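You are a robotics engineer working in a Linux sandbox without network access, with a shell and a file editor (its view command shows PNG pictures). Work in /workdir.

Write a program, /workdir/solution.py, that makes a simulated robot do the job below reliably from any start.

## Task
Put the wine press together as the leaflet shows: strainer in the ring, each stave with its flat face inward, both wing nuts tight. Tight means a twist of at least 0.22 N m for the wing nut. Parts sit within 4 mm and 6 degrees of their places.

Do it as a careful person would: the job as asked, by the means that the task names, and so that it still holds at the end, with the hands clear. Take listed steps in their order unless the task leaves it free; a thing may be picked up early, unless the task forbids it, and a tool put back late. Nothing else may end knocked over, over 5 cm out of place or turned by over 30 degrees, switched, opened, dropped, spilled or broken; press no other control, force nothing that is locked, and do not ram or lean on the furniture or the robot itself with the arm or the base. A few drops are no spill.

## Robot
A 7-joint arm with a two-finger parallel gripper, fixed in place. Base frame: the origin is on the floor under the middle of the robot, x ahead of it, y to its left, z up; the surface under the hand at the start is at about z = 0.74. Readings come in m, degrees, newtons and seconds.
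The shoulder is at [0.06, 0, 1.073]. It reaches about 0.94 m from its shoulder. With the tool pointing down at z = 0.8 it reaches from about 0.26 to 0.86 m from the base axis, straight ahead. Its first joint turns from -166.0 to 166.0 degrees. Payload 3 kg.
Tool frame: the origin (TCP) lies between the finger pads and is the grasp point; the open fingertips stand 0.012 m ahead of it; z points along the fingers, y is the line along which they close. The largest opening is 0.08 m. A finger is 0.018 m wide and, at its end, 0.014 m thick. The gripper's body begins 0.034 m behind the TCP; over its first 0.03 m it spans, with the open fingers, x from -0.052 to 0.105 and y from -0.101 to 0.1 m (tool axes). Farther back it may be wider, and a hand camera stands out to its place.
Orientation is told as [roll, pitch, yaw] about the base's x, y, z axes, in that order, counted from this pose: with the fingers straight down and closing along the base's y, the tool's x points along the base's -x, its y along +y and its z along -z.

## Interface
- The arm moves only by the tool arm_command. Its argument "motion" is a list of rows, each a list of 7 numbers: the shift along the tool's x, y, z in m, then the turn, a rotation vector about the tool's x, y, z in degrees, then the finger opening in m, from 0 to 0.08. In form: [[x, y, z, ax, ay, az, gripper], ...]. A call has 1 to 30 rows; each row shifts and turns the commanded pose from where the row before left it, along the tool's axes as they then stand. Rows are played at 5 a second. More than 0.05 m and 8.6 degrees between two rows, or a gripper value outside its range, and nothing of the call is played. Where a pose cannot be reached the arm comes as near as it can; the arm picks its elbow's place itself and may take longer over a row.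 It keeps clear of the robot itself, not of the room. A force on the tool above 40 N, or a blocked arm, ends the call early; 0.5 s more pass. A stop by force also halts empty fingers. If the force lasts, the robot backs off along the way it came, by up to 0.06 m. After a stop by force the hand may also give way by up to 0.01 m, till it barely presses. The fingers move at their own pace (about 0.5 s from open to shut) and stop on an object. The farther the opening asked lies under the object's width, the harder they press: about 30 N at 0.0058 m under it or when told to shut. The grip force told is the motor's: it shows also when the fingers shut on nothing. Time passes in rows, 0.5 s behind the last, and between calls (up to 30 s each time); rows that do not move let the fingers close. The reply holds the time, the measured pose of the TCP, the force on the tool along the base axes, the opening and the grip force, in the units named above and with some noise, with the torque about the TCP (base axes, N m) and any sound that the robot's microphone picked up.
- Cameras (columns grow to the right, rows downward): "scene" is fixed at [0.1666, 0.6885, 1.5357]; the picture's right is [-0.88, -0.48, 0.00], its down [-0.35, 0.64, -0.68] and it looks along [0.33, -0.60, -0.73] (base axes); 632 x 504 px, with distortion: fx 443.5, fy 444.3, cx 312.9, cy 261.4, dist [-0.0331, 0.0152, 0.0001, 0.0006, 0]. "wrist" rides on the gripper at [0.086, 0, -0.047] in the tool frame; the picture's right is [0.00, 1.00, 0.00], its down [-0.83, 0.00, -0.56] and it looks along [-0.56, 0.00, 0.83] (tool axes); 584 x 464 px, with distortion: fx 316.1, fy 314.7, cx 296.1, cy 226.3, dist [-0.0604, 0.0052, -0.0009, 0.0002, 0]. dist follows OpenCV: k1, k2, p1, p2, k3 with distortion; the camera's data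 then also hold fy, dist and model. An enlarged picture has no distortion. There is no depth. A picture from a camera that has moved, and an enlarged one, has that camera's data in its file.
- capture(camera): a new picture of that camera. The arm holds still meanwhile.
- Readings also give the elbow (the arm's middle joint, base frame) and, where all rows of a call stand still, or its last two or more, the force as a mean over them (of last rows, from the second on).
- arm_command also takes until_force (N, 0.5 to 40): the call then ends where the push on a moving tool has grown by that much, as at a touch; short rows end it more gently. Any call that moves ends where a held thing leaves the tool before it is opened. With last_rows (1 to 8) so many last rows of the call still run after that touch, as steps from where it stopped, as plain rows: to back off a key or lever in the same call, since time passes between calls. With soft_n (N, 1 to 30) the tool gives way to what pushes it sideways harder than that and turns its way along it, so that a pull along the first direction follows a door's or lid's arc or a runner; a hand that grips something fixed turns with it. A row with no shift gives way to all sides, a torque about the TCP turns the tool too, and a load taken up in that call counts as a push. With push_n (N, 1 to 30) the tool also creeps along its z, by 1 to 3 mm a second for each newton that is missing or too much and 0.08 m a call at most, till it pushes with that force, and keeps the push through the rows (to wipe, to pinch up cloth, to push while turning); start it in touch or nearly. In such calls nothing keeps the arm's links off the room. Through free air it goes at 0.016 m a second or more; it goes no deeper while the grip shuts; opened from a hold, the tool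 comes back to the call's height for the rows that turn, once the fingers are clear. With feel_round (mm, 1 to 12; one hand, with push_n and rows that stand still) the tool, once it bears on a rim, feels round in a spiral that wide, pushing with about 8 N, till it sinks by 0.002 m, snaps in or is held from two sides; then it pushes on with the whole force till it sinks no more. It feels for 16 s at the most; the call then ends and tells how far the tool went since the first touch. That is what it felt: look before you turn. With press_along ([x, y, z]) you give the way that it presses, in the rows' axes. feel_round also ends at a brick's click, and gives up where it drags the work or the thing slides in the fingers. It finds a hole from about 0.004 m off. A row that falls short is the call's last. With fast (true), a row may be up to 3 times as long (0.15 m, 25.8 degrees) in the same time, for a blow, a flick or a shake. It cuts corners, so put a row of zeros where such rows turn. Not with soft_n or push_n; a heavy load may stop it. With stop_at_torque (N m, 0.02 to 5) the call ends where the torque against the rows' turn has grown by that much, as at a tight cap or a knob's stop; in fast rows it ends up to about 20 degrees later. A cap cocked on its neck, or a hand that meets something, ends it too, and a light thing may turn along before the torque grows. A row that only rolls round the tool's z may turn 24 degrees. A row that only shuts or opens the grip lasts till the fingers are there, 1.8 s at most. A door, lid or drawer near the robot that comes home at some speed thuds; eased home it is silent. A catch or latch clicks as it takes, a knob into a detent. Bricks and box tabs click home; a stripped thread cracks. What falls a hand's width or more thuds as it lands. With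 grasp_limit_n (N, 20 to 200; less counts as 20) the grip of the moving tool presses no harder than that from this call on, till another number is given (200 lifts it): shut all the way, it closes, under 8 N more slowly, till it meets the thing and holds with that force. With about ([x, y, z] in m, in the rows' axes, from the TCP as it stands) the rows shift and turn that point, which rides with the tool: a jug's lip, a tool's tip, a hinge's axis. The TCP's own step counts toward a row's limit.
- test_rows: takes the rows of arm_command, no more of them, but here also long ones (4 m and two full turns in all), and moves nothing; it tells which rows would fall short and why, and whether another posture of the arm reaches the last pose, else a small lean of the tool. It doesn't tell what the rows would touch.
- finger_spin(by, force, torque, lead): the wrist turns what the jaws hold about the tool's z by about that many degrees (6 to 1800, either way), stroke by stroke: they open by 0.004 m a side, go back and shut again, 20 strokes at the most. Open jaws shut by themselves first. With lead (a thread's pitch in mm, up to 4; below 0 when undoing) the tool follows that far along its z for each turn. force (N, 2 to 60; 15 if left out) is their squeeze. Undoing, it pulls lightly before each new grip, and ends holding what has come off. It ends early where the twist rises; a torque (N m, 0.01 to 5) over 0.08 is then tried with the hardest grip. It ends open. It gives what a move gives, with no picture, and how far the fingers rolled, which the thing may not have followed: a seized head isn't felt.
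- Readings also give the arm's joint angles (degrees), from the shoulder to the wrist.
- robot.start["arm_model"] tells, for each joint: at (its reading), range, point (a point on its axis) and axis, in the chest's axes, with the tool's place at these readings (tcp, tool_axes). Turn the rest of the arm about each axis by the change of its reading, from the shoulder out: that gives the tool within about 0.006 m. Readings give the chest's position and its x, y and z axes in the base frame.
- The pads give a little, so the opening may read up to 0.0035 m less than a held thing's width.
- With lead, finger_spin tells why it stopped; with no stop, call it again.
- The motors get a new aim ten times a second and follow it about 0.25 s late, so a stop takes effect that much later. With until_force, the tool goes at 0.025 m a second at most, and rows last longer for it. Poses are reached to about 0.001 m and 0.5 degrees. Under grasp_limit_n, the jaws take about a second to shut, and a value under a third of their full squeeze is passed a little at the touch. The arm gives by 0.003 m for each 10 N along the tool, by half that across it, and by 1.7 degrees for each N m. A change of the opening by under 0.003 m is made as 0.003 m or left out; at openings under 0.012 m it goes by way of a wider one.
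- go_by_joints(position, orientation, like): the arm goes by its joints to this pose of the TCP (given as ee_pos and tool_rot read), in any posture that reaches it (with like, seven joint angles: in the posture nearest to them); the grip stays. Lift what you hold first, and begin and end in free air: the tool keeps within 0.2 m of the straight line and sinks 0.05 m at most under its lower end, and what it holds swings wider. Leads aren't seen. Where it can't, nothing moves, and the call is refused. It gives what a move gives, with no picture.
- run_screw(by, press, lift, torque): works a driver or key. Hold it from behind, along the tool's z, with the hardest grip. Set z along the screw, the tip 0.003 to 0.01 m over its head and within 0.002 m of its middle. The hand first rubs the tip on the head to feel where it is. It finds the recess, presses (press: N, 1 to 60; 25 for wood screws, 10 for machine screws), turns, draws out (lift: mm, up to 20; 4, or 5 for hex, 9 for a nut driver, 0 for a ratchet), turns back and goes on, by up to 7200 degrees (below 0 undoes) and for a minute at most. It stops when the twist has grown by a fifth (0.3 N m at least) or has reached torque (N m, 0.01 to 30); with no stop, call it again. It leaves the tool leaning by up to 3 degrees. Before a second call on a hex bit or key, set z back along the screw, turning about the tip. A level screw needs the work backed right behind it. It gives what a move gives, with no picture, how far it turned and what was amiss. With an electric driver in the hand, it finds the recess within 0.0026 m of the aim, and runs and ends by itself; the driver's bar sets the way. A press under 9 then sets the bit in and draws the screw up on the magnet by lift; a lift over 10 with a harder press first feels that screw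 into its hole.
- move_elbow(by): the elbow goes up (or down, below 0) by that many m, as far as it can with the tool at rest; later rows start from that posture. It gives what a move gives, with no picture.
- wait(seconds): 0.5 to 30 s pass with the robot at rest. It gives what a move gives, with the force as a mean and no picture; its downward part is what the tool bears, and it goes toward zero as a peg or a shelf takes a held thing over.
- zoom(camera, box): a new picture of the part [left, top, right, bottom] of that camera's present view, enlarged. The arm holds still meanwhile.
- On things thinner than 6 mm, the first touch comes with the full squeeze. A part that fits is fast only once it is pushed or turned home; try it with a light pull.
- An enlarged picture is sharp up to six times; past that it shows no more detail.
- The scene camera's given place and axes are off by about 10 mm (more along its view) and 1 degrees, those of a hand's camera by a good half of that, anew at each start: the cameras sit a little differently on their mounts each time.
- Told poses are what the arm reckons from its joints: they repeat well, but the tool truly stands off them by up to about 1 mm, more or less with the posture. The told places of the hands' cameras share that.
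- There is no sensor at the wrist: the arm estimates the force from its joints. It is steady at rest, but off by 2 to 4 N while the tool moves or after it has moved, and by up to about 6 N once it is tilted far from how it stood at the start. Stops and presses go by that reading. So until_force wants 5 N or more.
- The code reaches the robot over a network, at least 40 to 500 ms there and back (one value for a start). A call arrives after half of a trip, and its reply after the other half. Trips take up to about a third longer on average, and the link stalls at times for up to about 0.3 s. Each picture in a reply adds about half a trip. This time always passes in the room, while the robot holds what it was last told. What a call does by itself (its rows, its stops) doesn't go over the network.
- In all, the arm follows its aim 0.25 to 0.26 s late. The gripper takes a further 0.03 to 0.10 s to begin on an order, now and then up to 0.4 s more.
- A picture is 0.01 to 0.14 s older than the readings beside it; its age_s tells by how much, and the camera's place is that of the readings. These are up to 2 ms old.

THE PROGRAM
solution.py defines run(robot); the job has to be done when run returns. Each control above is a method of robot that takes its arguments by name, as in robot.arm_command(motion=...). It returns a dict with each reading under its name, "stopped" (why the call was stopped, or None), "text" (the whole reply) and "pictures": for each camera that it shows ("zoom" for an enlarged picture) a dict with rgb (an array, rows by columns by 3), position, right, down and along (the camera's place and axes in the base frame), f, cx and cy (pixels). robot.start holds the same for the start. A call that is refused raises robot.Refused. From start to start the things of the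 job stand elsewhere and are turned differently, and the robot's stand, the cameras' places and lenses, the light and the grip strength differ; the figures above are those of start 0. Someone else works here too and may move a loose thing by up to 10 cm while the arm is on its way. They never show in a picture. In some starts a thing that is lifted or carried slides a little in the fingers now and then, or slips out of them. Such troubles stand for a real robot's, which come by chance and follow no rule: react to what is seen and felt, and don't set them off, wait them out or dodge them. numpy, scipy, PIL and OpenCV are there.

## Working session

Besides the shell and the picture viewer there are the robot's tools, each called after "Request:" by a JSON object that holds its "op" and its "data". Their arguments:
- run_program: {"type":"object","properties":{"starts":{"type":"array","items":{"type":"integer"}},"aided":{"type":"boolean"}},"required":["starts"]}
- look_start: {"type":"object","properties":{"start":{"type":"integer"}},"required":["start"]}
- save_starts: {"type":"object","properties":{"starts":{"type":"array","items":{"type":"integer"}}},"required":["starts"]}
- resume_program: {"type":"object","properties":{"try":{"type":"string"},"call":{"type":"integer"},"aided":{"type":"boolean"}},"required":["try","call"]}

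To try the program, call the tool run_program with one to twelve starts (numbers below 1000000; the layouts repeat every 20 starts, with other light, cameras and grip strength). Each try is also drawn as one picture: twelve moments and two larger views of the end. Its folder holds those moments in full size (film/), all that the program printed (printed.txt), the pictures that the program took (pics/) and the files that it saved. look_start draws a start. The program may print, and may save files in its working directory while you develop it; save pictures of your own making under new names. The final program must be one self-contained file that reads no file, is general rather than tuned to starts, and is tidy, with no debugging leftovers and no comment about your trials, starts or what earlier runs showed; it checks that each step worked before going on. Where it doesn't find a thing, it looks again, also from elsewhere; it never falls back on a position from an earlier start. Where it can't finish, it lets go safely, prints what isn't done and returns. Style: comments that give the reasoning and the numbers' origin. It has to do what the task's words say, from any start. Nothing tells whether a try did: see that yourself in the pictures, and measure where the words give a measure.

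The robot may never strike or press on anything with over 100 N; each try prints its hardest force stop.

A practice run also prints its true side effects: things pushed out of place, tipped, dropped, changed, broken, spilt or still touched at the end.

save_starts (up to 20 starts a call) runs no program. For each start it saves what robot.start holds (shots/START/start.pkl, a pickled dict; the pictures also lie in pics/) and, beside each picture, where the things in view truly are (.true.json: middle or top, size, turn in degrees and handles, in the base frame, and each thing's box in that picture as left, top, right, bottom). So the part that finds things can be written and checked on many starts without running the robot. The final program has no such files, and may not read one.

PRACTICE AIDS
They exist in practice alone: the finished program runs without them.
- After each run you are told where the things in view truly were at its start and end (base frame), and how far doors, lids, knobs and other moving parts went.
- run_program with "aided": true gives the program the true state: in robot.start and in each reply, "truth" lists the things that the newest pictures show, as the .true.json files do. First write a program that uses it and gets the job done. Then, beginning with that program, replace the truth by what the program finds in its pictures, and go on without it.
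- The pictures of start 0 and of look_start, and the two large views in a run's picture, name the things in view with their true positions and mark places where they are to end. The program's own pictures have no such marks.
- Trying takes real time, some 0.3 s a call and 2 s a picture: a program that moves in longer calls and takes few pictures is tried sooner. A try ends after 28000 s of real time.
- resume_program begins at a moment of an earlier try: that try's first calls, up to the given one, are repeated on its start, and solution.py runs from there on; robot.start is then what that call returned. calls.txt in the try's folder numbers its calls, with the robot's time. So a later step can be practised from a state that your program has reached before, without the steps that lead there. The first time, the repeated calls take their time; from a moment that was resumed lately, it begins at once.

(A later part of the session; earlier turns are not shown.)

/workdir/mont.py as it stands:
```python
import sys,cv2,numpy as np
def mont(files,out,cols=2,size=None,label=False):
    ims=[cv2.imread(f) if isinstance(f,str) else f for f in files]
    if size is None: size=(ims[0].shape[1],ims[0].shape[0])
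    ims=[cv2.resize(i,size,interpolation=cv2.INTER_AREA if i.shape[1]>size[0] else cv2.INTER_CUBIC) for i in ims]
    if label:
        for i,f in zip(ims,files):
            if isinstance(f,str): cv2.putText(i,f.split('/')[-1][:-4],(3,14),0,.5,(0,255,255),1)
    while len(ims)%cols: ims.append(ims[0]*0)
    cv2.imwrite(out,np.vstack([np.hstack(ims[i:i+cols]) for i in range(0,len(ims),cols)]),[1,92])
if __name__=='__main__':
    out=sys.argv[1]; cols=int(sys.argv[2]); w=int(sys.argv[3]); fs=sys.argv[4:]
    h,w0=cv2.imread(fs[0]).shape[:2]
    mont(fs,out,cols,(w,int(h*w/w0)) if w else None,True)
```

```bash
cd /workdir; cat src/g_nuts.py src/h_job.py; cat dev/ed.py dev/dbg.py dev/e5.py dev/e9.py lg.sh
```

```text
# ------------------------------------------------------------------------ wing nuts

THREAD_PITCH = 0.00125   # an 8 mm thread
TIGHT = 0.36             # N m; 0.22 is asked, and the arm's estimate may be off by 0.1
WEDGE_FORCE = 20         # N, the softest grip there is; behind the wings it makes 0.5 to 0.6 N m


def crank_pose(hub, angle, yaw, side, wrist):
    """The pose in which one finger of the open hand bears on the wing that points along angle.

    hub is the point of the stud's axis at the fingertip's height.  The hand keeps its yaw, and the
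    wrist stays where it is, a level offset from the axis, so that only the finger circles."""
    half = np.array([0.00875, 0.00675, 0])   # of the fingertip's section
    along, ahead = heading(angle - yaw), heading(angle - yaw - 90)
    # The fingertip's leading corner pushes 17 mm from the axis.  It changes over to the next
    # corner a little before the wing is parallel to the side between them.
    corner = half * np.tanh(3 * heading(angle - yaw - 100))
    middle = (0.017 - corner @ along) * along - (WING_HALF + half @ np.abs(ahead)) * ahead
    tip = hub + apply(turn(z=yaw), middle)
    back = hub + wrist + UP * (WRIST + FINGERTIP) - tip
    lean = np.degrees(np.cross(UP, back / norm(back)))
    return shift(*tip) @ turn(*lean) @ hand_down([0, 0, 0], yaw) @ shift(0, -side * (0.04 + half[1]), -FINGERTIP)


class NutFitter(Retriever):
    """The crossbar's handle leaves the hand a third of a turn at most.  So a nut is started on its
    stud in the fingers, run down with one fingertip, and tightened in the fingers again."""

    def fitted(self, part, pose, spread, *pictures, frame=None):
        """However a lying or held nut has rocked about its axis, it is noted as level.  The fingers have
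        to take it and leave it level, or the lower one would meet the table."""
        trial, held = functools.partial(super().fitted, part, frame=frame), part is self.held
        if part not in self.nuts or not held and lean_of(pose) < 45:
            return trial(pose, spread, *pictures)
        rocks = (0, NUT_ROCK, -NUT_ROCK) if held or lean_of(pose) < 105 else (0,)
        share, found = max((trial(pose @ turn(z=rock), spread, *pictures) for rock in rocks), key=by_merit)
        rock = yaw_of(inv(pose) @ found) if held else np.degrees(np.arctan(found[2, 0] / found[2, 1]))
        return share, found @ turn(z=-rock)

    def identify(self, part, pose, spread=ROUGH):
        found = super().identify(part, pose, spread)
        if found and part in self.nuts:
            part.carrier = next((stud for stud in self.studs if norm(at(stud.pose) - at(part.pose)) < 0.015), None)
        return found

    def sight_press(self):
        """Turning a nut can shift the whole press.  Its crossbar shows best, and has under 1 mm of play."""
        share, pose = self.fitted(self.crossbar, self.crossbar.pose, np.multiply(NEAR, [2, 2, 0.5, 1, 1, 1]),
                                  self.picture_of(self.crossbar))
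        if share > SURE:
            self.put(self.pan, pose @ inv(self.crossbar.pose) @ self.pan.pose)
        return share > SURE

    def sight(self, part):
        """A stud has too few edges to be found alone, and the nut in the hand may hide it."""
        if part not in self.studs:
            return super().sight(part)
        if not self.sight_press():
            return False
        self.measure(part, [0.001, 0.001, 0, 0, 0, 0])
        return True

    def lay_out(self, nut):
        """Move a nut to a free spot before the crossbar goes on, whose handle would keep the forearm
        from reaching behind the press.  If the nut cannot be got at yet, that is left for later."""
        if self.held is None:
            self.find(nut)
        try:
            self.set_down(nut)
        except Stuck:
            if self.held:
                raise

    def start_nut(self, nut, stud):
        seat = Seat(stud, turns(shift(z=-0.003), 15), 0.003, twist=50)
        nut.attempts += 1
        self.install(nut, seat, lambda height: height < 0.0025 and self.thread_takes(seat.twist))
        self.let_go(0.012)
        nut.carrier = stud

    def thread_takes(self, twist):
        """Turn the held nut with a light push; True if it then withstands a light pull."""
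        pushed, axis = shift(z=-0.0008) @ self.arm.aim, at(self.arm.pose @ self.grasp)
        turned = [swung(pushed, axis, -angle) for angle in np.linspace(0, twist, 11)[1:]]
        if not self.arm.play(turned):
            raise Trouble("the wing nut would not turn")
        self.arm.rest()
        height = self.arm.pose[2, 3]
        self.arm.play(line(self.arm.aim, shift(z=0.005) @ self.arm.aim, 0.001), until_force=5)
        self.arm.rest()
        if self.arm.pose[2, 3] - height > 0.0025:
            self.arm.go(raised(self.arm.aim, height + 0.008))
            self.arm.go(raised(pushed, height + 0.008))
            return False
        self.arm.go(raised(self.arm.aim, height))
        return True

    def see_nut(self, nut, stud, yaw):
        """Measure a nut on its stud, with the wings near yaw; returns the gap under it."""
        self.arm.opening = 0.08
        for side, pitch in ((None, 15), (70, 5), (-70, 5)):
            self.look_at(at(stud.pose), side and side + bearing(at(stud.pose) - SHOULDER), pitch)
            if not self.sight_press():
                self.find(self.pan)
                continue
            top = self.crossbar.pose[2, 3] + BAR_TOP
            nut.pose = level([*at(stud.pose)[:2], nut.pose[2, 3]], yaw)
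            picture = self.picture_of(nut, 0.015)
            share, pose = max((self.fitted(nut, shift(z=lift) @ nut.pose @ turn(z=more), [0.001] * 3 + [0, 0, 12], picture)
                               for more in (0, -30, 30, 60, -60, 90) for lift in (0, (top - nut.pose[2, 3]) / 2)),
                              key=by_merit)
            if share > 0.6:   # with one wing right and the other wrong, a fit reaches 0.55
                nut.pose, stud.pose = pose, shift(*(at(pose) - at(stud.pose))[:2]) @ stud.pose
                return pose[2, 3] - top
        nut.carrier, nut.lost = None, True
        raise Trouble("the wing nut is not on its stud")

    def crank(self, nut, angle):
        """Push a wing round by an angle; False if it met resistance before that."""
        def pose(turned, setting):
            hub = at(nut.pose) + UP * (0.0155 - THREAD_PITCH * max(turned, 0) / 360)
            return crank_pose(hub, yaw_of(nut.pose) - turned, *setting)

        outward = bearing(nut.centre() - self.pan.centre())
        # The last turn is the lowest, where the handle is most in the way.  The finger may have to
        # leave anywhere on it.
        options = [(100 * norm(wrist), 0.08, [[pose(angle - back, setting)] for back in range(360, 0, -45)], setting)
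                   for yaw in range(0, 360, 15) for side in (1, -1)
                   for wrist in [apply(turn(z=outward), [out, across, 0]) for out in (0.03, 0.06, 0, -0.04, -0.08)
                                 for across in (0, 0.06, -0.06, 0.12, -0.12)]
                   for setting in [(outward + yaw, side, wrist)]]
        _, self.arm.opening, _, setting = self.choose(options, nut, nut.carrier, self.pan)
        start = pose(-35, setting)   # well behind the wing
        self.travel(shift(z=0.02) @ start)
        if self.arm.feel(start):
            raise Trouble("the finger did not get in behind the wing")
        turned = np.arange(-20, angle + 20, 20)
        poses = [pose(t, setting) for t in turned]
        done = self.arm.play(poses, until_force=9)
        self.arm.go(raised(self.arm.aim, self.arm.aim[2, 3] + 0.02))
        reached = turned[np.argmin([norm((at(p) - at(self.arm.pose))[:2]) for p in poses])]
        return done, yaw_of(nut.pose) - reached

    def tighten(self, nut):
        """Shut the fingers aslant behind the wings, which drives them on by up to 20 degrees; returns
        the torque that took.  The arm is at rest meanwhile, when its reading is at its best."""
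        options = []
        for half, lean, way, behind, lift in itertools.product((0, 180), range(0, 48, 8), range(0, 360, 30), (32, 39),
                                                               (0, 0.004, 0.008)):
            # From 32 degrees behind, the fingers' edges meet the wings just inside their tips.  A
            # leaning finger is broader.  The other choices are for where the handle is in the way.
            hand = turn(*lean * heading(way)) @ hand_down([0, 0, 0], yaw_of(nut.pose) + half - 90 + behind + 0.4 * lean)
            tool = shift(*at(nut.pose) + (0.016 + lift) * UP) @ hand @ shift(z=-0.004)
            approach = raised(tool @ shift(z=-0.03), tool[2, 3] + 0.03)
            options.append((0.2 * lean + 2 * (behind - 32) + 2000 * lift, 0.054, [[approach, tool, approach]]))
        _, opening, ((approach, tool, _),) = self.choose(options, nut)
        self.arm.opening = opening
        self.travel(approach)
        if self.descend(tool):
            self.arm.play(line(self.arm.aim, approach, 0.01))
            raise Trouble("the fingers did not get round the wing nut")
        torques = []
        for width, limit in ((opening, 200), (0.0, WEDGE_FORCE), (opening, 200)):
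            self.arm.grip(width, limit)
            self.arm.rest()
            torques.append(self.arm.reply["ft_torque"][2])
        self.arm.go(approach, pace=0.015)
        return torques[1] - (torques[0] + torques[2]) / 2

    def fit_nut(self, stud):
        nut = self.held or min((nut for nut in self.nuts if nut.carrier in (None, stud)),
                               key=lambda nut: (nut.carrier is None, not nut.lost, nut.attempts))
        if self.held is None and nut.carrier is None:
            self.find(nut)
        if nut.carrier is None:
            self.start_nut(nut, stud)
        elif nut.carrier is not stud:
            raise Trouble("the wing nut is on the other stud")
        yaw, loose = yaw_of(nut.pose), True
        for _ in range(16):
            gap = self.see_nut(nut, stud, yaw)
            # The gap is seen to a millimetre or so; for the rest, what the finger has felt counts.
            if loose or gap > 0.003:
                loose, yaw = self.crank(nut, 360 * np.clip(gap / THREAD_PITCH + 1, 2, 4))
            else:
                torque = self.tighten(nut)
                if torque > TIGHT:
                    return
                loose, yaw = torque < 0.08, yaw_of(nut.pose) - 15
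        raise Trouble("the wing nut does not get tight")


# -------------------------------------------------------------------------- the job

# The task allows 4 mm and 6 degrees; a margin is kept for the error of measuring.
GAP_ALLOWED, ANGLE_ALLOWED = 0.003, 4.5
FARTHEST_STUD = 0.71   # from the shoulder; up to there the hand can lean every way to pass the handle


class Job(NutFitter):

    def __init__(self, arm):
        super().__init__(arm)
        ring, pan = self.ring, self.pan
        self.seats = {
            ring: Seat(pan, turns(shift(z=PAN_FLOOR), 30), PAN_RIM - PAN_FLOOR, (0.0, 0.005)),
            self.strainer: Seat(ring, turns(STANDING, 30), RING_HEIGHT),
            self.hoop: Seat(ring, turns(shift(z=SLOT_FLOOR + HOOP_STEP), 30), STAVE_LENGTH - HOOP_STEP, (0.01, 0.0115)),
            self.crossbar: Seat(pan, turns(shift(z=POST_SHOULDER - BAR_BOTTOM), 180), STUD_TOP - POST_SHOULDER,
                                vantage=(0.05, 0.04, -0.04))}
        self.slots = [Seat(ring, [slot], RING_HEIGHT - SLOT_FLOOR, (0.0, 0.004, 0.008, 0.0115)) for slot in SLOTS]

    def get_bearings(self):
        if not self.spots:
            self.survey()
        self.calibrate()
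        self.find(self.pan)
        for stud, x in zip(self.studs, (POST_X, -POST_X)):
            stud.pose, stud.carrier = self.pan.pose @ shift(x, 0, STUD_TOP), self.pan
        self.find(self.crossbar)
        self.count_staves()

    def draw_nearer(self):
        """Draw the pan in, with the fingertips inside the ring, if a stud is too far out for its nut to
        be turned.  That is done once, and by less than the 5 cm that would count as out of place."""
        pan, ring = self.pan, self.ring
        excess = max(norm((at(stud.pose) - SHOULDER)[:2]) for stud in self.studs) - FARTHEST_STUD
        ways = [(min(excess, most), heading(bearing(SHOULDER - at(pan.pose)) + side))
                for most in (0.04, 0.025) for side in (0, 25, -25)]
        ways = [(by, way) for by, way in ways if self.room(pan.cloud() + by * way, *self.family(pan)) > 0.012]
        if excess < 0.01 or pan.attempts or not ways:
            return
        (by, way), pan.attempts = ways[0], 1
        tips = [hand_down(at(ring.pose) + 0.004 * UP, yaw, pitch) @ shift(z=-FINGERTIP)
                for yaw in range(0, 360, 15) for pitch in (0, 10, -10)]
        # The shut fingertips meet the ring's wall 34 mm from its middle.
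        _, self.arm.opening, ((start, _),) = self.choose((0, 0.0, [[tip, shift(*0.028 * way) @ tip]]) for tip in tips)
        self.travel(self.aloft(start))
        self.arm.rest()
        if not self.sight(ring) or self.descend(start):
            raise Trouble("the ring is no longer where it was")
        self.arm.play(line(start, shift(*(0.034 + by) * way) @ start, 0.004))
        self.put(pan, shift(*max((at(self.arm.pose) - at(start)) @ way - 0.034, 0) * way) @ pan.pose)
        self.arm.go(shift(*-0.01 * way) @ self.arm.aim)
        self.find(pan)
        self.identify(ring, ring.pose, NEAR)

    def inspect(self, part, seat):
        """Measure a part that was let go in its seat; returns its shift and angle from there."""
        seated = min(map(seat.placed, seat.poses), key=lambda pose: norm(as_step(inv(pose) @ part.pose)[3:]))
        self.arm.go(raised(self.arm.aim, self.arm.aim[2, 3] + 0.02))
        self.arm.rest()
        picture = self.picture_of(part, 0.012)
        share, pose = max((self.fitted(part, pose, [0.001, 0.001, 0.002, 1.5, 1.5, 1.5], picture)
                           for pose in (seated, shift(z=0.006) @ seated)), key=by_merit)
        if share < SURE:
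            part.lost = True
            raise Trouble(f"the {part.name} is not to be seen in its place")
        part.pose = pose
        return seat.miss(part)

    def mount(self, part, seat):
        part.attempts += 1
        self.install(part, seat)
        self.let_go()
        for _ in range(5):
            gap, angle = self.inspect(part, seat)
            if norm(gap) < GAP_ALLOWED and angle < ANGLE_ALLOWED:
                part.carrier = seat.carrier
                return
            if not 0.001 < gap[2] < seat.entry:
                break
            # It hangs on its way down, and is pressed where it stands highest.
            points = part.cloud()
            top = apply(part.pose, [0, 0, STAVE_LENGTH]) if part.shapes is STAVE else points[points[:, 2].argmax()]
            self.press(top, gap[2] + 0.004, 10)
        raise Trouble(f"the {part.name} does not sit in its place")

    def mount_stave(self, seat):
        """A fallen stave goes first, since it is in the way; if it cannot be got at, it waits until the rack
        is emptier.  Of those in the rack the far ones go first, while the near ones need not be reached over."""
        waiting = sorted((stave for stave in self.staves if stave.carrier is not self.ring),
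                         key=lambda stave: (stave.attempts, stave.carrier is not None, -norm(stave.centre() - SHOULDER)))
        for stave in waiting:
            with contextlib.suppress(Stuck):
                if self.held in (None, stave):
                    return self.mount(stave, seat)
        raise Stuck("no stave can be brought to the slot")

    def steps(self):
        def mounting(part):
            return part.name, functools.partial(self.mount, part, self.seats[part])

        return [("finding the parts", self.get_bearings), mounting(self.ring),
                ("drawing the pan into reach", self.draw_nearer), mounting(self.strainer),
                *[(f"stave {i + 1}", functools.partial(self.mount_stave, slot)) for i, slot in enumerate(self.slots)],
                mounting(self.hoop),
                *[("laying out a wing nut", functools.partial(self.lay_out, nut)) for nut in self.nuts],
                mounting(self.crossbar),
                *[(f"wing nut {i + 1}", functools.partial(self.fit_nut, stud)) for i, stud in enumerate(self.studs)]]

    def persist(self, name, action, tries=10):
        """Do a step, and again from what is then seen if it goes wrong; False if it never works."""
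        for self.setbacks in range(tries):
            try:
                if self.setbacks:
                    self.recover()
                if self.held and self.setbacks % 2 == 0:   # a fresh grip may do better
                    self.set_down(self.held)
                action()
                return True
            except (Trouble, self.arm.robot.Refused) as trouble:
                print(f"{name}: {trouble}")
        return False

    def withdraw(self):
        """Set down what is still held, and take the hand up and back, clear of everything."""
        self.recover()
        if self.held:
            self.set_down(self.held)
        self.travel(drawn_in(raised(self.arm.aim, self.ceiling() + 0.15), 0.4))

    def release(self):
        """The last resort: lower the held part until something bears it, and open the fingers."""
        self.descend(raised(self.arm.aim, self.table + self.hang(self.arm.aim) - 0.002))
        self.let_go()


def run(robot):
    job = Job(Arm(robot))
    undone = list(itertools.dropwhile(lambda step: job.persist(*step), job.steps()))
    if not job.persist("clearing the hand", job.withdraw, 2) and job.held:
        job.persist("letting go", job.release, 2)
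    print("Not done: " + ", ".join(name for name, _ in undone) if undone else "The wine press is assembled.")
import os
os.chdir('/workdir')
def sub(f,a,b):
    s=open(f).read(); assert s.count(a)>=1,(f,a); open(f,'w').write(s.replace(a,b,1))
def span(f,a,b,new):
    s=open(f).read(); i=s.index(a); j=s.index(b,i) if b else len(s); open(f,'w').write(s[:i]+new+s[j:])
A,B,C,D,E_,S,F,G=['src/'+n for n in ('a_geometry.py','b_vision.py','c_arm.py','d_bench.py','e_handler.py','f_strays.py','g_nuts.py','h_job.py')]


# ---- development only
import pickle, time, traceback
np.set_printoptions(precision=4,suppress=True,linewidth=200)
SHOTS=[]; LOG=open('log.txt','w'); CUR={}
def log(*t):
    a=CUR.get('arm'); print(f"{a.reply['time']:6.1f}" if a else '',*t,file=LOG,flush=True)
def rgb(pic): return np.clip(np.exp(pic.log)-16,0,255).astype(np.uint8)[:,:,::-1].copy()
def draw(pic,body,others=(),im=None,col=None):
    im=rgb(pic) if im is None else im
    if not body: return im
    e=Edges(pic,body,others)
    if len(e.points)==0: return im
    limit=max(1.0,0.00035/pic.pixel_size(e.points[0]));o,f=e.nearest(2.5*limit)
    for u,ok in zip(e.pixels,f&(abs(o)<limit)): cv2.circle(im,tuple((u*16).astype(int)),18,col or ((0,255,0) if ok else (255,0,255)),-1,cv2.LINE_AA,4)
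    return im
def snap(name,pic,body=(),others=()):
    n=f'{len(SHOTS):03d}_{name.replace(" ","")}'; cv2.imwrite(n+'.jpg',draw(pic,body,others),[1,85]);SHOTS.append(name); return n
def state(a):
    l=a.reply; return f"p {at(a.pose)} pol {polar(a.pose)[3:].round(0)} F {l['contact_force']} T {l['ft_torque']} w {l['gripper_width']} {(l['stopped'] or '')[:50]}"
def say(a,*t): log(*t,'|',state(a))
def P(T): return f'[{at(T).round(4)} yaw {yaw_of(T):.1f} lean {lean_of(T):.1f}]'
def D(A,B):
    d=as_step(inv(A)@B); return f'{((at(B)-at(A))*1e3).round(1)}{d[3:].round(1)}'
def wrapm(cls,name,after):
    f=getattr(cls,name)
    def g(self,*a,**k):
        t=time.time()
        try: r=f(self,*a,**k)
        except Trouble as e: log('!!',name,e); raise
        after(self,r,time.time()-t,*a,**k); return r
    setattr(cls,name,g)
_init=Arm.__init__
def _i(self,robot): _init(self,robot); CUR['arm']=self
Arm.__init__=_i
_pic=Arm.picture
def _p(self,points=None):
    p=_pic(self,points); CUR['n']=CUR.get('n',0)+1; p.n=CUR['n']; return p
Arm.picture=_p
FITS=[]
def _fit(self,r,dt,part,pose,spread,picture,*more,frame=None):
    others=bodies(self.known(*self.family(part)))+(moved(bodies(self.family(part)[1:]),r[1]@inv(part.pose)) if part.pose is not None else [])
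    if len(more)==3 and r[0]<.5: return
    n=snap(part.name,picture,place(part.shapes,r[1]),others) if not more or r[0]>.55 else ''
    FITS.append((picture.n,part.name,r[1],r[0],self.arm.correction,self.arm.pose,self.arm.width,part is self.held,[(o.name,o.pose) for o in self.known(part)]))
    log('  fit',n,'pic',picture.n,'HELD' if part is self.held else '',round(r[0],2),D(pose,r[1]),P(r[1]))
wrapm(Bench,'fitted',_fit)
wrapm(Bench,'choose',lambda s,r,dt,*a,**k: log('  choose',f'{dt:.1f}s cost {r[0]:.0f} open {r[1]:.3f}',[polar(l[-1])[[1,3,4,5]].round(2).tolist() for l in r[2]]))
wrapm(Arm,'feel',lambda s,r,dt,pose,*a,**k: say(s,'  feel',r,'left',((at(pose)-at(s.pose))*1e3).round(1)))
wrapm(Arm,'grip',lambda s,r,dt,o,*a: say(s,'  grip',o,s.reply['finger_force']))
wrapm(Arm,'untwist',lambda s,r,dt,g: say(s,'  UNTWIST',D(g,s.pose),s.reply['joint angles']))
for _n in ('lay_out','scan','identify','set_down','crank','tighten','see_nut','thread_takes','recover','find','take','bring','set_in','let_go','calibrate','survey','count_staves','press','inspect','review'):
    for _c in (Bench,Handler,Retriever,NutFitter,Job):
        if _n in _c.__dict__: wrapm(_c,_n,lambda s,r,dt,*a,_n=_n,**k: log(_n,getattr(a[0],'name','') if a else '',f'{dt:.0f}s',r if _n in('identify','inspect','review','crank','tighten','see_nut','thread_takes') else ''))
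def dump(): pickle.dump(FITS,open('fits.pkl','wb'))
_play=Arm.play
def _pl(self,poses,**k):
    r=_play(self,poses,**k)
    if not r and not (k.get('until_force')==6): say(self,'  STOP',len(poses),k)
    if 'heard' in self.reply['text'] or 'sound' in self.reply['text']: log('  SOUND',[l for l in self.reply['text'].split('\n') if 'heard' in l or 'sound' in l])
    return r
Arm.play=_pl

_steps=Job.steps
def _s(self):
    def logged(name,action):
        def go():
            log('=====',name,self.setbacks)
            if self.setbacks>5 or self.arm.reply['time']>3000: raise RuntimeError('dev abort')
            action()
        return name,go
    return [logged(*s) for s in _steps(self) if not any(s[0].startswith(k) for k in SKIP)]
Job.steps=_s
_run=run
SKIP=()
def run(robot):
    t=time.time()
    try: _run(robot)
    except Exception: print(traceback.format_exc()[-900:])
    dump(); print('real',round(time.time()-t))

DROPS={3:(0.0,1),7:(0.18,2),13:(0.06,0)}
_bring=Handler.bring
def _b(self,seat):
    a=self.arm
    if self.held.name=='stave' and seat.carrier:
        CUR['k']=CUR.get('k',0)+1
        if CUR['k'] in DROPS:
            h,extra=DROPS[CUR['k']]
            top=raised(a.aim,a.aim[2,3]+h+.004); way=line(a.aim,top)
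            more=arc(top,raised(level(at(self.pan.pose))@shift(z=top[2,3]-.74)@turn(y=180)@turn(z=90),top[2,3])) if h>.1 else [top@shift(.006*k,.004*k) for k in (1,1,1,1,1)]
            n=len(way)+extra; way=(way+more)[:n+3]; rows=a.rows(way)
            for r in rows[n-1:]: r[6]=0.03
            a.note(a.robot.arm_command(motion=rows)); a.aim=a.pose; a.opening=.03; a.go(raised(a.aim,a.aim[2,3]+.02)); a.grip(0.0)
            raise Trouble('injected drop')
    return _bring(self,seat)
Handler.bring=_b
def _idt(self,r,dt,part,*a,**k):
    if part.name=='stave' and r:
        t=self.arm.robot.capture(camera='wrist').get('truth',[]); CUR['n']+=1
        t=[(round(norm(np.array(q['centre'])-part.centre())*1e3,1),q['tilt'],q['yaw']) for q in t if 'oak' in q['name']]
        log('  TRUTH',min(t,default=None),'believed',P(part.pose))
wrapm(Retriever,'identify',_idt)
#!/bin/sh
# lg.sh run 'step' : condensed log from a step on
awk -v p="===== $2" 'index($0,p){f=1} f' runs/$1/log.txt | cut -c1-${W:-200} | grep -v -E "fit +pic|fit [0-9]+_wingnut.* 0\.[0-5][0-9]? \[|review .* True|find .*s $|identify .* True|fit [0-9]+_(pan|rack|crossbar|ring).* 0\.[7-9]"
```

```bash
cd /workdir; cp -r src bak/ctx7; W=190 ./lg.sh 034_start14 "stave 11 0" | head -70; echo; W=190 ./lg.sh 034_start2 "stave 11 0" | head -50
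```

```text
 655.5 ===== stave 11 0
 655.5   choose 0.5s cost 0 open 0.021 [[0.66, -74.49, -0.0, -0.0], [0.53, -37.76, 0.17, -0.05]]
 660.1   fit 198_stave pic 141  0.94 [ 0.5 -0.3 -0.1][0.1 0.1 0.2] [[0.6647 0.2773 0.7461] yaw -139.6 lean 0.2]
 665.1   feel False left [-0.2 -0.  -0.5] | p [0.6634 0.2765 0.8686] pol [-74.   0.  -0.] F [0.8, 0.8, 0.4] T [-0.09, 0.08, 0.16] w 0.0216 
 666.1   fit 199_stave pic 142  0.82 [ 0.1 -0.1 -0.5][-0.4  0.1 -0. ] [[0.6647 0.2772 0.7455] yaw -139.6 lean 0.3]
 670.1   feel False left [-0.4 -0.5 -0. ] | p [0.664  0.2763 0.8326] pol [-74.  -0.  -0.] F [1.4, 1.1, -1.2] T [-0.18, 0.13, 0.09] w 0.0216 
 672.2   grip 0.0 29.6 | p [0.6639 0.2762 0.8327] pol [-74.  -0.  -0.] F [0.9, 0.7, -1.0] T [-0.22, 0.17, 0.09] w 0.0124 
 673.6 take stave 13s 
 673.6   choose 0.4s cost 0 open 0.018 [[0.53, -38.03, -0.08, -0.15]]
 678.4   fit 200_stave pic 143 HELD 0.72 [ 0.5  0.8 -0.3][-1.   0.4 -0. ] [[0.4529 0.3603 0.9511] yaw -85.6 lean 1.0]
 678.4   fit 201_stave pic 143 HELD 0.45 [ 3.5  1.5 -5.1][-1.7 -0.7 -0. ] [[0.4562 0.3581 0.9463] yaw 94.4 lean 2.1]
 678.4   fit 202_stave pic 143 HELD 0.74 [0.1 0.9 0.7][0.2 0.6 0. ] [[0.4526 0.3605 0.9521] yaw -85.5 lean 1.0]
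 678.4   fit 203_stave pic 143 HELD 0.69 [ 1.3  0.8 10.7][1.4 0.5 0. ] [[0.4539 0.3604 0.9502] yaw -85.5 lean 1.8]
 678.4   fit 204_stave pic 143 HELD 0.74 [14.9  2.  -0.1][10.1  0.6  0.2] [[0.4523 0.3605 0.9526] yaw -85.5 lean 0.9]
 678.4   fit 205_stave pic 143 HELD 0.79 [-11.    0.3   0.6][-7.2  0.8 -0.1] [[0.4566 0.361  0.9534] yaw -85.6 lean 3.1]
 678.4   fit 206_stave pic 143 HELD 0.69 [-8.8 -1.4  5. ][-3.7 -0.3 -0.1] [[0.414  0.3559 0.9616] yaw -85.6 lean 23.5]
 678.4   fit 207_stave pic 143 HELD 0.64 [-20.1  -0.8  -4.8][-13.    0.5  -0.2] [[0.462  0.3609 0.9521] yaw -85.6 lean 7.2]
 678.4 bring  9s 
 686.8   feel False left [ 0.3 -0.4  0.6] | p [0.4518 0.3586 0.8975] pol [-38.   1.   2.] F [0.4, 1.8, -1.7] T [-0.29, 0.09, 0.13] w 0.0124 
 687.9   fit 210_stave pic 146 HELD 0.69 [0.1 0.  1.4][ 0. -0. -0.] [[0.4519 0.3607 0.8139] yaw -85.2 lean 0.3]
 687.9   fit 211_stave pic 146 HELD 0.72 [-0.  -0.  -0.5][ 0. -0. -0.] [[0.4518 0.3607 0.812 ] yaw -85.2 lean 0.3]
 687.9   fit 212_stave pic 146 HELD 0.63 [0.3 0.1 6.6][ 0. -0. -0.] [[0.4515 0.3606 0.8071] yaw -85.2 lean 0.3]
 691.9   feel True left [  0.4  -0.5 -20. ] | p [0.4515 0.3585 0.8913] pol [-38.   1.   2.] F [-0.2, 1.3, -0.9] T [-0.24, 0.05, 0.07] w 0.0124 stopped in row 2: the force on the tool changed
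 692.9   fit 214_stave pic 148 HELD 0.68 [-0.1 -0.  -1.8][0. 0. 0.] [[0.4515 0.3603 0.8056] yaw -85.2 lean 0.2]
 692.9   fit 215_stave pic 148 HELD 0.64 [-0.1 -0.  -1.4][0. 0. 0.] [[0.4515 0.3603 0.806 ] yaw -85.2 lean 0.2]
 692.9   fit 216_stave pic 148 HELD 0.53 [0.2 0.1 4.4][0. 0. 0.] [[0.4512 0.3602 0.7999] yaw -85.2 lean 0.2]
 695.9   feel False left [-0.8 -0.   0.1] | p [0.4527 0.358  0.898 ] pol [-38.   1.   3.] F [-0.2, 1.1, -2.4] T [-0.15, 0.07, 0.07] w 0.0124 
 696.9   fit 217_stave pic 149 HELD 0.56 [-0.  -0.  -0.5][ 0.  0. -0.] [[0.4524 0.3593 0.812 ] yaw -85.2 lean 0.2]
 696.9   fit 218_stave pic 149 HELD 0.56 [-0.  -0.  -0.5][ 0.  0. -0.] [[0.4524 0.3593 0.812 ] yaw -85.2 lean 0.2]
 696.9   fit 219_stave pic 149 HELD 0.48 [0.2 0.1 4.2][ 0.  0. -0.] [[0.4521 0.3592 0.8046] yaw -85.2 lean 0.2]
 701.1   feel True left [ -0.3  -0.2 -17.8] | p [0.4521 0.3584 0.891 ] pol [-38.   1.   3.] F [0.6, 0.8, -0.7] T [-0.18, 0.28, 0.04] w 0.0124 stopped in row 2: the force on the tool changed 
 702.1   fit 221_stave pic 151 HELD 0.47 [0.  0.  0.6][0. 0. 0.] [[0.4518 0.3602 0.8055] yaw -85.2 lean 0.3]
 702.1   fit 222_stave pic 151 HELD 0.49 [0.  0.  0.6][0. 0. 0.] [[0.4518 0.3602 0.8055] yaw -85.2 lean 0.3]
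 702.1   fit 223_stave pic 151 HELD 0.42 [0.2 0.1 4. ][0. 0. 0.] [[0.4514 0.3601 0.7969] yaw -85.2 lean 0.3]
 705.0   feel False left [-0.3 -0.1  0.2] | p [0.4521 0.3583 0.8974] pol [-38.   1.   3.] F [0.2, 0.7, -2.3] T [-0.14, 0.13, 0.1] w 0.0124 
 706.1   fit 224_stave pic 152 HELD 0.55 [-0.  -0.  -0.2][0. 0. 0.] [[0.4518 0.36   0.8116] yaw -85.2 lean 0.3]
 706.1   fit 225_stave pic 152 HELD 0.52 [-0.  -0.  -0.4][0. 0. 0.] [[0.4518 0.36   0.8114] yaw -85.2 lean 0.3]
 706.1   fit 226_stave pic 152 HELD 0.42 [0.4 0.1 7.7][0. 0. 0.] [[0.4516 0.3599 0.8074] yaw -85.2 lean 0.3]
 710.2   feel True left [ -0.2  -0.3 -17.8] | p [0.4533 0.3583 0.8909] pol [-38.   1.   3.] F [0.5, 0.7, 0.1] T [-0.12, 0.13, 0.07] w 0.0124 stopped in row 3: the force on the tool changed b
 711.3   fit 228_stave pic 154 HELD 0.51 [0.  0.  0.5][ 0.  0. -0.] [[0.4532 0.3598 0.8056] yaw -85.5 lean 0.1]
 711.3   fit 229_stave pic 154 HELD 0.49 [0.  0.  0.5][ 0.  0. -0.] [[0.4532 0.3598 0.8056] yaw -85.5 lean 0.1]
 711.3   fit 230_stave pic 154 HELD 0.38 [0.2 0.1 3.4][ 0.  0. -0.] [[0.4528 0.3596 0.7966] yaw -85.5 lean 0.1]
 714.3   feel False left [ 0.   0.2 -0.3] | p [0.4518 0.3578 0.8979] pol [-38.   1.   2.] F [0.6, 0.7, -2.2] T [-0.17, -0.1, 0.08] w 0.0124 
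 715.4   fit 231_stave pic 155 HELD 0.68 [-0.  -0.  -0.6][-0.  0.  0.] [[0.4518 0.3598 0.8118] yaw -85.1 lean 0.3]
 715.4   fit 232_stave pic 155 HELD 0.68 [-0.  -0.  -0.6][-0.  0.  0.] [[0.4518 0.3598 0.8118] yaw -85.1 lean 0.3]
 715.4   fit 233_stave pic 155 HELD 0.42 [0.2 0.1 4.2][-0.  0.  0.] [[0.4515 0.3597 0.8046] yaw -85.1 lean 0.3]
 719.8   feel True left [ -0.7  -0.2 -18.2] | p [0.4513 0.3583 0.8912] pol [-38.   1.   2.] F [0.2, 0.6, -0.5] T [0.01, -0.03, 0.14] w 0.0124 stopped in row 3: the force on the tool changed 
 720.8   fit 235_stave pic 157 HELD 0.68 [-0. -0. -0.][-0.  0.  0.] [[0.4514 0.3603 0.8053] yaw -85.1 lean 0.3]
 720.8   fit 236_stave pic 157 HELD 0.68 [-0. -0. -0.][-0.  0.  0.] [[0.4514 0.3603 0.8053] yaw -85.1 lean 0.3]
 720.8   fit 237_stave pic 157 HELD 0.54 [0.3 0.1 7.5][-0.  0.  0.] [[0.4512 0.3602 0.8009] yaw -85.1 lean 0.3]
 723.8   feel False left [ 0.7 -0.3  0.4] | p [0.4511 0.3584 0.8976] pol [-38.   1.   3.] F [0.4, 0.9, -1.3] T [-0.18, 0.15, 0.14] w 0.0124 
 724.8   fit 238_stave pic 158 HELD 0.66 [0.  0.  0.7][ 0.  0. -0.] [[0.451  0.3598 0.8127] yaw -85.6 lean 0.2]
 724.8   fit 239_stave pic 158 HELD 0.66 [0.  0.  0.7][ 0.  0. -0.] [[0.451  0.3598 0.8127] yaw -85.6 lean 0.2]
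 724.8   fit 240_stave pic 158 HELD 0.45 [0.2 0.1 3.7][ 0.  0. -0.] [[0.4505 0.3596 0.8036] yaw -85.6 lean 0.2]
 729.0   feel True left [ -0.1   0.4 -18.6] | p [0.4515 0.3589 0.8911] pol [-38.   1.   3.] F [0.6, 1.3, -0.2] T [-0.21, 0.07, 0.17] w 0.0124 stopped in row 2: the force on the tool changed 
 730.0   fit 242_stave pic 160 HELD 0.57 [-0.  -0.  -0.2][ 0. -0. -0.] [[0.4514 0.3603 0.8058] yaw -85.6 lean 0.2]
 730.0   fit 243_stave pic 160 HELD 0.57 [-0.  -0.  -0.2][ 0. -0. -0.] [[0.4514 0.3603 0.8058] yaw -85.6 lean 0.2]
 730.0   fit 244_stave pic 160 HELD 0.44 [0.1 0.1 2.8][ 0. -0. -0.] [[0.451  0.3601 0.7968] yaw -85.6 lean 0.2]
 733.0   feel False left [-0.3 -0.2  0.5] | p [0.4511 0.3585 0.8971] pol [-39.   1.   2.] F [0.9, -0.4, -1.5] T [0.02, -0.04, 0.12] w 0.0124 
 734.0   fit 245_stave pic 161 HELD 0.61 [0. 0. 0.][-0.  0. -0.] [[0.4514 0.3605 0.8119] yaw -86.1 lean 0.4]
 734.0   fit 246_stave pic 161 HELD 0.61 [0. 0. 0.][-0.  0. -0.] [[0.4514 0.3605 0.8119] yaw -86.1 lean 0.4]
 734.0   fit 247_stave pic 161 HELD 0.52 [0.3 0.1 7.7][-0.  0. -0.] [[0.4512 0.3604 0.8076] yaw -86.1 lean 0.4]
 737.9   feel True left [ -0.2   0.3 -19.5] | p [0.4505 0.3569 0.892 ] pol [-39.   1.   3.] F [0.3, 0.5, -0.8] T [-0.19, 0.08, 0.15] w 0.0124 stopped in row 2: the force on the tool changed 
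 739.0   fit 249_stave pic 163 HELD 0.55 [-0. -0. -0.][ 0. -0.  0.] [[0.4505 0.3589 0.8067] yaw -85.7 lean 0.3]
 739.0   fit 250_stave pic 163 HELD 0.56 [-0. -0. -0.][ 0. -0.  0.] [[0.4505 0.3589 0.8067] yaw -85.7 lean 0.3]
 739.0   fit 251_stave pic 163 HELD 0.38 [0.3 0.1 7.2][ 0. -0.  0.] [[0.4503 0.3588 0.8019] yaw -85.7 lean 0.3]
 741.9   feel False left [0.3 0.4 0.1] | p [0.4506 0.3578 0.8974] pol [-38.   1.   2.] F [-0.1, 0.1, -1.4] T [-0.21, -0.01, 0.11] w 0.0124 
 743.0   fit 252_stave pic 164 HELD 0.5 [-0.  -0.  -0.2][-0. -0. -0.] [[0.4506 0.3596 0.8119] yaw -85.7 lean 0.2]
 743.0   fit 253_stave pic 164 HELD 0.56 [-0. -0. -0.][-0. -0. -0.] [[0.4506 0.3596 0.8121] yaw -85.7 lean 0.2]
 743.0   fit 254_stave pic 164 HELD 0.49 [0.2 0.1 5.2][-0. -0. -0.] [[0.4503 0.3595 0.8053] yaw -85.7 lean 0.2]

 837.2 ===== stave 11 0
 837.2   choose 0.8s cost 0 open 0.021 [[0.59, -69.2, -0.0, -0.0], [0.41, -28.61, -0.01, -0.01]]
 846.3   fit 221_stave pic 159  0.9 [-0.3 -0.4 -0.6][0.1 0.  0.2] [[0.6233 0.1822 0.7467] yaw -141.1 lean 0.1]
 851.9   feel False left [-0.1  0.2 -0.7] | p [0.622  0.1812 0.8694] pol [-69.  -0.  -0.] F [-2.4, 0.8, 3.2] T [-0.1, -0.39, -0.08] w 0.0217 
 853.0   fit 222_stave pic 160  0.83 [ 0.2 -0.1 -0.4][-0.5 -0.  -0.5] [[0.6235 0.1821 0.7463] yaw -141.6 lean 0.4]
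 857.4   feel False left [ 0.2  0.4 -0.2] | p [0.6225 0.1803 0.8335] pol [-69.   1.   0.] F [-3.2, -0.3, 1.8] T [0.17, -0.34, -0.05] w 0.0217 
 859.7   grip 0.0 20.9 | p [0.6224 0.1803 0.8336] pol [-69.   1.   0.] F [-3.2, -0.4, 1.9] T [0.17, -0.33, -0.04] w 0.0125 
 861.2 take stave 16s 
 861.2   choose 0.6s cost 0 open 0.019 [[0.41, -28.49, 0.12, 0.16]]
 866.5   fit 223_stave pic 161 HELD 0.89 [ 0.1  0.6 -0.1][ 0.2  0.7 -0. ] [[0.3942 0.245  0.9514] yaw -82.6 lean 0.7]
 866.5 bring  9s 
 875.0   feel False left [ 1.3 -0.3  1.7] | p [0.3935 0.2433 0.8989] pol [-28.  -0.   1.] F [-2.2, -0.4, 0.9] T [0.14, -0.35, 0.15] w 0.0125 
 876.1   fit 227_stave pic 164 HELD 0.87 [0.  0.  0.3][ 0. -0. -0.] [[0.3935 0.2445 0.812 ] yaw -82.1 lean 0.1]
 880.6   feel True left [  0.7  -0.4 -17. ] | p [0.3943 0.2434 0.8923] pol [-28.  -0.   1.] F [-1.6, -0.1, 2.2] T [0.04, -0.24, 0.12] w 0.0125 stopped in row 2: the force on the tool changed
 881.7   fit 229_stave pic 166 HELD 0.74 [-0.  -0.  -0.5][ 0. -0. -0.] [[0.3941 0.2446 0.8047] yaw -82.1 lean 0.1]
 881.7   fit 230_stave pic 166 HELD 0.74 [-0.  -0.  -0.5][ 0. -0. -0.] [[0.3941 0.2446 0.8047] yaw -82.1 lean 0.1]
 881.7   fit 231_stave pic 166 HELD 0.54 [0.  0.1 9.1][ 0. -0. -0.] [[0.3941 0.2446 0.8023] yaw -82.1 lean 0.1]
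 885.3   feel False left [-0.4  0.  -0.6] | p [0.3954 0.243  0.9013] pol [-28.  -0.   1.] F [-2.5, 1.8, 0.0] T [-0.13, -0.37, 0.05] w 0.0125 
 886.5   fit 232_stave pic 167 HELD 0.7 [0.  0.  0.5][ 0. -0.  0.] [[0.3944 0.2442 0.814 ] yaw -82.4 lean 0.2]
 886.5   fit 233_stave pic 167 HELD 0.7 [0.  0.  0.5][ 0. -0.  0.] [[0.3944 0.2442 0.814 ] yaw -82.4 lean 0.2]
 886.5   fit 234_stave pic 167 HELD 0.5 [0.1 0.1 8.5][ 0. -0.  0.] [[0.3944 0.2441 0.8099] yaw -82.4 lean 0.2]
 891.3   feel True left [ -0.   -0.1 -16.8] | p [0.395  0.2431 0.892 ] pol [-28.  -0.   1.] F [-1.5, -0.1, 1.0] T [0.12, -0.31, 0.06] w 0.0125 stopped in row 2: the force on the tool changed
 892.5   fit 236_stave pic 169 HELD 0.6 [0.  0.  0.7][-0. -0.  0.] [[0.3946 0.2443 0.8056] yaw -82.4 lean 0.1]
 892.5   fit 237_stave pic 169 HELD 0.6 [0.  0.  0.7][-0. -0.  0.] [[0.3946 0.2443 0.8056] yaw -82.4 lean 0.1]
 892.5   fit 238_stave pic 169 HELD 0.55 [0.  0.  4.1][-0. -0.  0.] [[0.3945 0.2442 0.797 ] yaw -82.4 lean 0.1]
 895.9   feel False left [ 0.1  0.5 -0.2] | p [0.3949 0.2425 0.8998] pol [-28.  -0.   1.] F [-1.6, 1.8, 0.6] T [-0.11, -0.27, 0.04] w 0.0125 
 897.0   fit 239_stave pic 170 HELD 0.79 [-0.  -0.  -0.1][ 0. -0.  0.] [[0.3942 0.2436 0.8134] yaw -82.4 lean 0.2]
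 901.6   feel True left [ -0.4  -0.7 -16.9] | p [0.3965 0.2436 0.8915] pol [-28.  -1.   1.] F [-3.1, 1.8, 2.8] T [0.04, -0.46, 0.07] w 0.0125 stopped in row 2: the force on the tool changed 
 902.7   fit 241_stave pic 172 HELD 0.46 [0. 0. 1.][ 0.  0. -0.] [[0.3964 0.2446 0.8061] yaw -82.4 lean 0.2]
 902.7   fit 242_stave pic 172 HELD 0.46 [0. 0. 1.][ 0.  0. -0.] [[0.3964 0.2446 0.8061] yaw -82.4 lean 0.2]
 902.7   fit 243_stave pic 172 HELD 0.34 [0.  0.1 8. ][ 0.  0. -0.] [[0.3964 0.2445 0.8011] yaw -82.4 lean 0.2]
 906.3   feel False left [ 0.4  0.7 -0.3] | p [0.3945 0.2422 0.8989] pol [-28.  -0.   1.] F [-3.7, 2.0, 1.4] T [-0.02, -0.46, 0.0] w 0.0125 
 907.4   fit 244_stave pic 173 HELD 0.56 [-0.  -0.  -0.8][ 0.  0. -0.] [[0.3937 0.2432 0.8128] yaw -82.4 lean 0.3]
 907.4   fit 245_stave pic 173 HELD 0.57 [-0.  -0.  -0.8][ 0.  0. -0.] [[0.3937 0.2432 0.8128] yaw -82.4 lean 0.3]
 907.4   fit 246_stave pic 173 HELD 0.49 [0.1 0.1 8.2][ 0.  0. -0.] [[0.3936 0.2432 0.8097] yaw -82.4 lean 0.3]
 912.1   feel True left [ -0.7  -0.2 -17.4] | p [0.3944 0.2433 0.8917] pol [-28.  -0.   1.] F [-2.6, 2.3, 1.0] T [-0.1, -0.32, 0.0] w 0.0125 stopped in row 3: the force on the tool changed b
 913.3   fit 248_stave pic 175 HELD 0.62 [0.  0.  0.6][ 0.  0. -0.] [[0.393  0.2441 0.8059] yaw -82.4 lean 0.2]
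 913.3   fit 249_stave pic 175 HELD 0.62 [0.  0.  0.6][ 0.  0. -0.] [[0.393  0.2441 0.8059] yaw -82.4 lean 0.2]
 913.3   fit 250_stave pic 175 HELD 0.54 [0.  0.1 7.3][ 0.  0. -0.] [[0.393  0.244  0.8006] yaw -82.4 lean 0.2]
 917.5   feel False left [0.3 0.3 0.4] | p [0.3946 0.2428 0.8983] pol [-28.  -1.   1.] F [-2.7, 0.9, 1.0] T [0.03, -0.28, -0.01] w 0.0125 
 919.3   fit 251_stave pic 176 HELD 0.41 [0.  0.  0.8][0. 0. 0.] [[0.3946 0.2438 0.8136] yaw -82.4 lean 0.2]
 919.3   fit 252_stave pic 176 HELD 0.41 [0.  0.  0.8][0. 0. 0.] [[0.3946 0.2438 0.8136] yaw -82.4 lean 0.2]
 919.3   fit 253_stave pic 176 HELD 0.3 [ 0.   0.1 11.3][0. 0. 0.] [[0.3946 0.2438 0.8121] yaw -82.4 lean 0.2]
 923.9   feel True left [ -0.2   0.5 -17.6] | p [0.3953 0.2433 0.8914] pol [-28.  -1.   1.] F [-2.0, 0.0, 0.5] T [0.11, -0.23, 0.0] w 0.0125 stopped in row 2: the force on the tool changed b
 925.1   fit 255_stave pic 178 HELD 0.54 [0.  0.  0.9][0. 0. 0.] [[0.3952 0.2443 0.8065] yaw -82.4 lean 0.2]
 925.1   fit 256_stave pic 178 HELD 0.54 [0.  0.  0.9][0. 0. 0.] [[0.3952 0.2443 0.8065] yaw -82.4 lean 0.2]
 925.1   fit 257_stave pic 178 HELD 0.46 [0.  0.1 6.5][0. 0. 0.] [[0.3952 0.2442 0.8002] yaw -82.4 lean 0.2]
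 928.5   feel False left [-0.1  0.3 -0.2] | p [0.3946 0.2425 0.8981] pol [-29.  -0.   1.] F [-1.9, 0.7, -0.4] T [-0.07, -0.25, -0.07] w 0.0125 
 929.6   fit 258_stave pic 179 HELD 0.76 [-0.  -0.  -0.1][-0. -0.  0.] [[0.394  0.2434 0.8132] yaw -82.9 lean 0.2]
 934.1   feel True left [ -0.6  -0.6 -17.9] | p [0.3944 0.2426 0.891 ] pol [-29.  -0.   1.] F [-2.3, 0.4, 0.6] T [0.04, -0.33, -0.03] w 0.0125 stopped in row 2: the force on the tool changed
```

```bash
cd /workdir; python3 mont.py v/a.jpg 3 584 runs/034_start2/223_stave.jpg runs/034_start2/227_stave.jpg runs/034_start2/229_stave.jpg runs/034_start2/22[456]*.jpg; ls runs/034_start2/22[3-9]*; grep -n "does not go in" -A22 runs/034_start2/log.txt | cut -c1-190 | head -50
```

```text
runs/034_start2/223_stave.jpg
runs/034_start2/224_pan.jpg
runs/034_start2/225_rack.jpg
runs/034_start2/226_ring.jpg
runs/034_start2/227_stave.jpg
runs/034_start2/228_ring.jpg
runs/034_start2/229_stave.jpg
626:1021.5 !! set_in the stave does not go in
627-1023.9 recover  2s 
628-1023.9 ===== stave 11 1
629-1023.9   choose 0.4s cost 0 open 0.019 [[0.41, -35.8, -0.27, 0.68]]
630-1027.2   fit 317_stave pic 206 HELD 0.9 [-3.3 -0.3 -0.1][-1.9 -0.1 -0. ] [[0.3833 0.2445 0.9517] yaw -89.0 lean 2.2]
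631-1027.2   fit 318_pan pic 207  0.91 [-0.5  0.2  0.3][0.  0.  0.2] [[0.3868 0.3014 0.7406] yaw -22.0 lean 0.0]
632-1027.2 review  1s True
633-1027.2   fit 319_ring pic 208  0.98 [-0.   0.2  0.3][-0. -0. -0.] [[0.385  0.3022 0.7866] yaw -29.1 lean 0.0]
634-1027.2 bring  5s 
635-1035.8   feel False left [-0.9  0.3 -0.8] | p [0.3875 0.2439 0.8989] pol [-36.  -1.  -1.] F [-1.0, 1.4, 0.3] T [-0.08, -0.12, -0.02] w 0.0125 
636-1036.9   fit 320_stave pic 209 HELD 0.7 [ 0.  -0.  -0.3][-0.  0.  0.] [[0.3868 0.2451 0.8142] yaw -89.0 lean 0.1]
637-1036.9   fit 321_stave pic 209 HELD 0.7 [ 0.  -0.  -0.3][-0.  0.  0.] [[0.3868 0.2451 0.8142] yaw -89.0 lean 0.1]
638-1036.9   fit 322_stave pic 209 HELD 0.7 [-0.3  0.1 11.7][-0.  0.  0.] [[0.3868 0.2451 0.8142] yaw -89.0 lean 0.1]
639-1036.9   fit 323_ring pic 210  0.92 [-0.2  0.  -0.2][0.  0.  0.1] [[0.3848 0.3023 0.7864] yaw -29.0 lean 0.0]
640-1042.3   feel False left [-0.1 -0.1 -1.8] | p [0.3866 0.2443 0.875 ] pol [-36.  -1.  -1.] F [-0.1, 0.4, 7.4] T [-0.06, -0.12, -0.01] w 0.0125 
641-1043.5   fit 324_stave pic 211 HELD 0.65 [ 0. -0. -0.][-0. -0. -0.] [[0.386  0.2454 0.7902] yaw -89.0 lean 0.1]
642-1043.5   fit 325_stave pic 211 HELD 0.65 [ 0. -0. -0.][-0. -0. -0.] [[0.386  0.2454 0.7902] yaw -89.0 lean 0.1]
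643-1043.5   fit 326_stave pic 211 HELD 0.43 [-0.2  0.   6.1][-0. -0. -0.] [[0.3862 0.2454 0.7843] yaw -89.0 lean 0.1]
644-1043.5 set_in  21s 
645-1047.0   grip 0.019 0.0 | p [0.3867 0.2442 0.875 ] pol [-36.  -1.  -1.] F [-1.2, 1.0, 2.5] T [-0.01, -0.13, -0.01] w 0.0186 
646-1048.5 let_go  7s 
647-1050.8   fit 327_stave pic 212  0.92 [ 0.4  0.6 -0.1][0.5 0.3 0. ] [[0.3862 0.2459 0.7903] yaw -89.0 lean 0.6]
648-1050.8   fit 328_stave pic 212  0.91 [ 0.3  0.6 -5.9][0.6 0.3 0. ] [[0.3861 0.2459 0.7905] yaw -89.0 lean 0.7]
```

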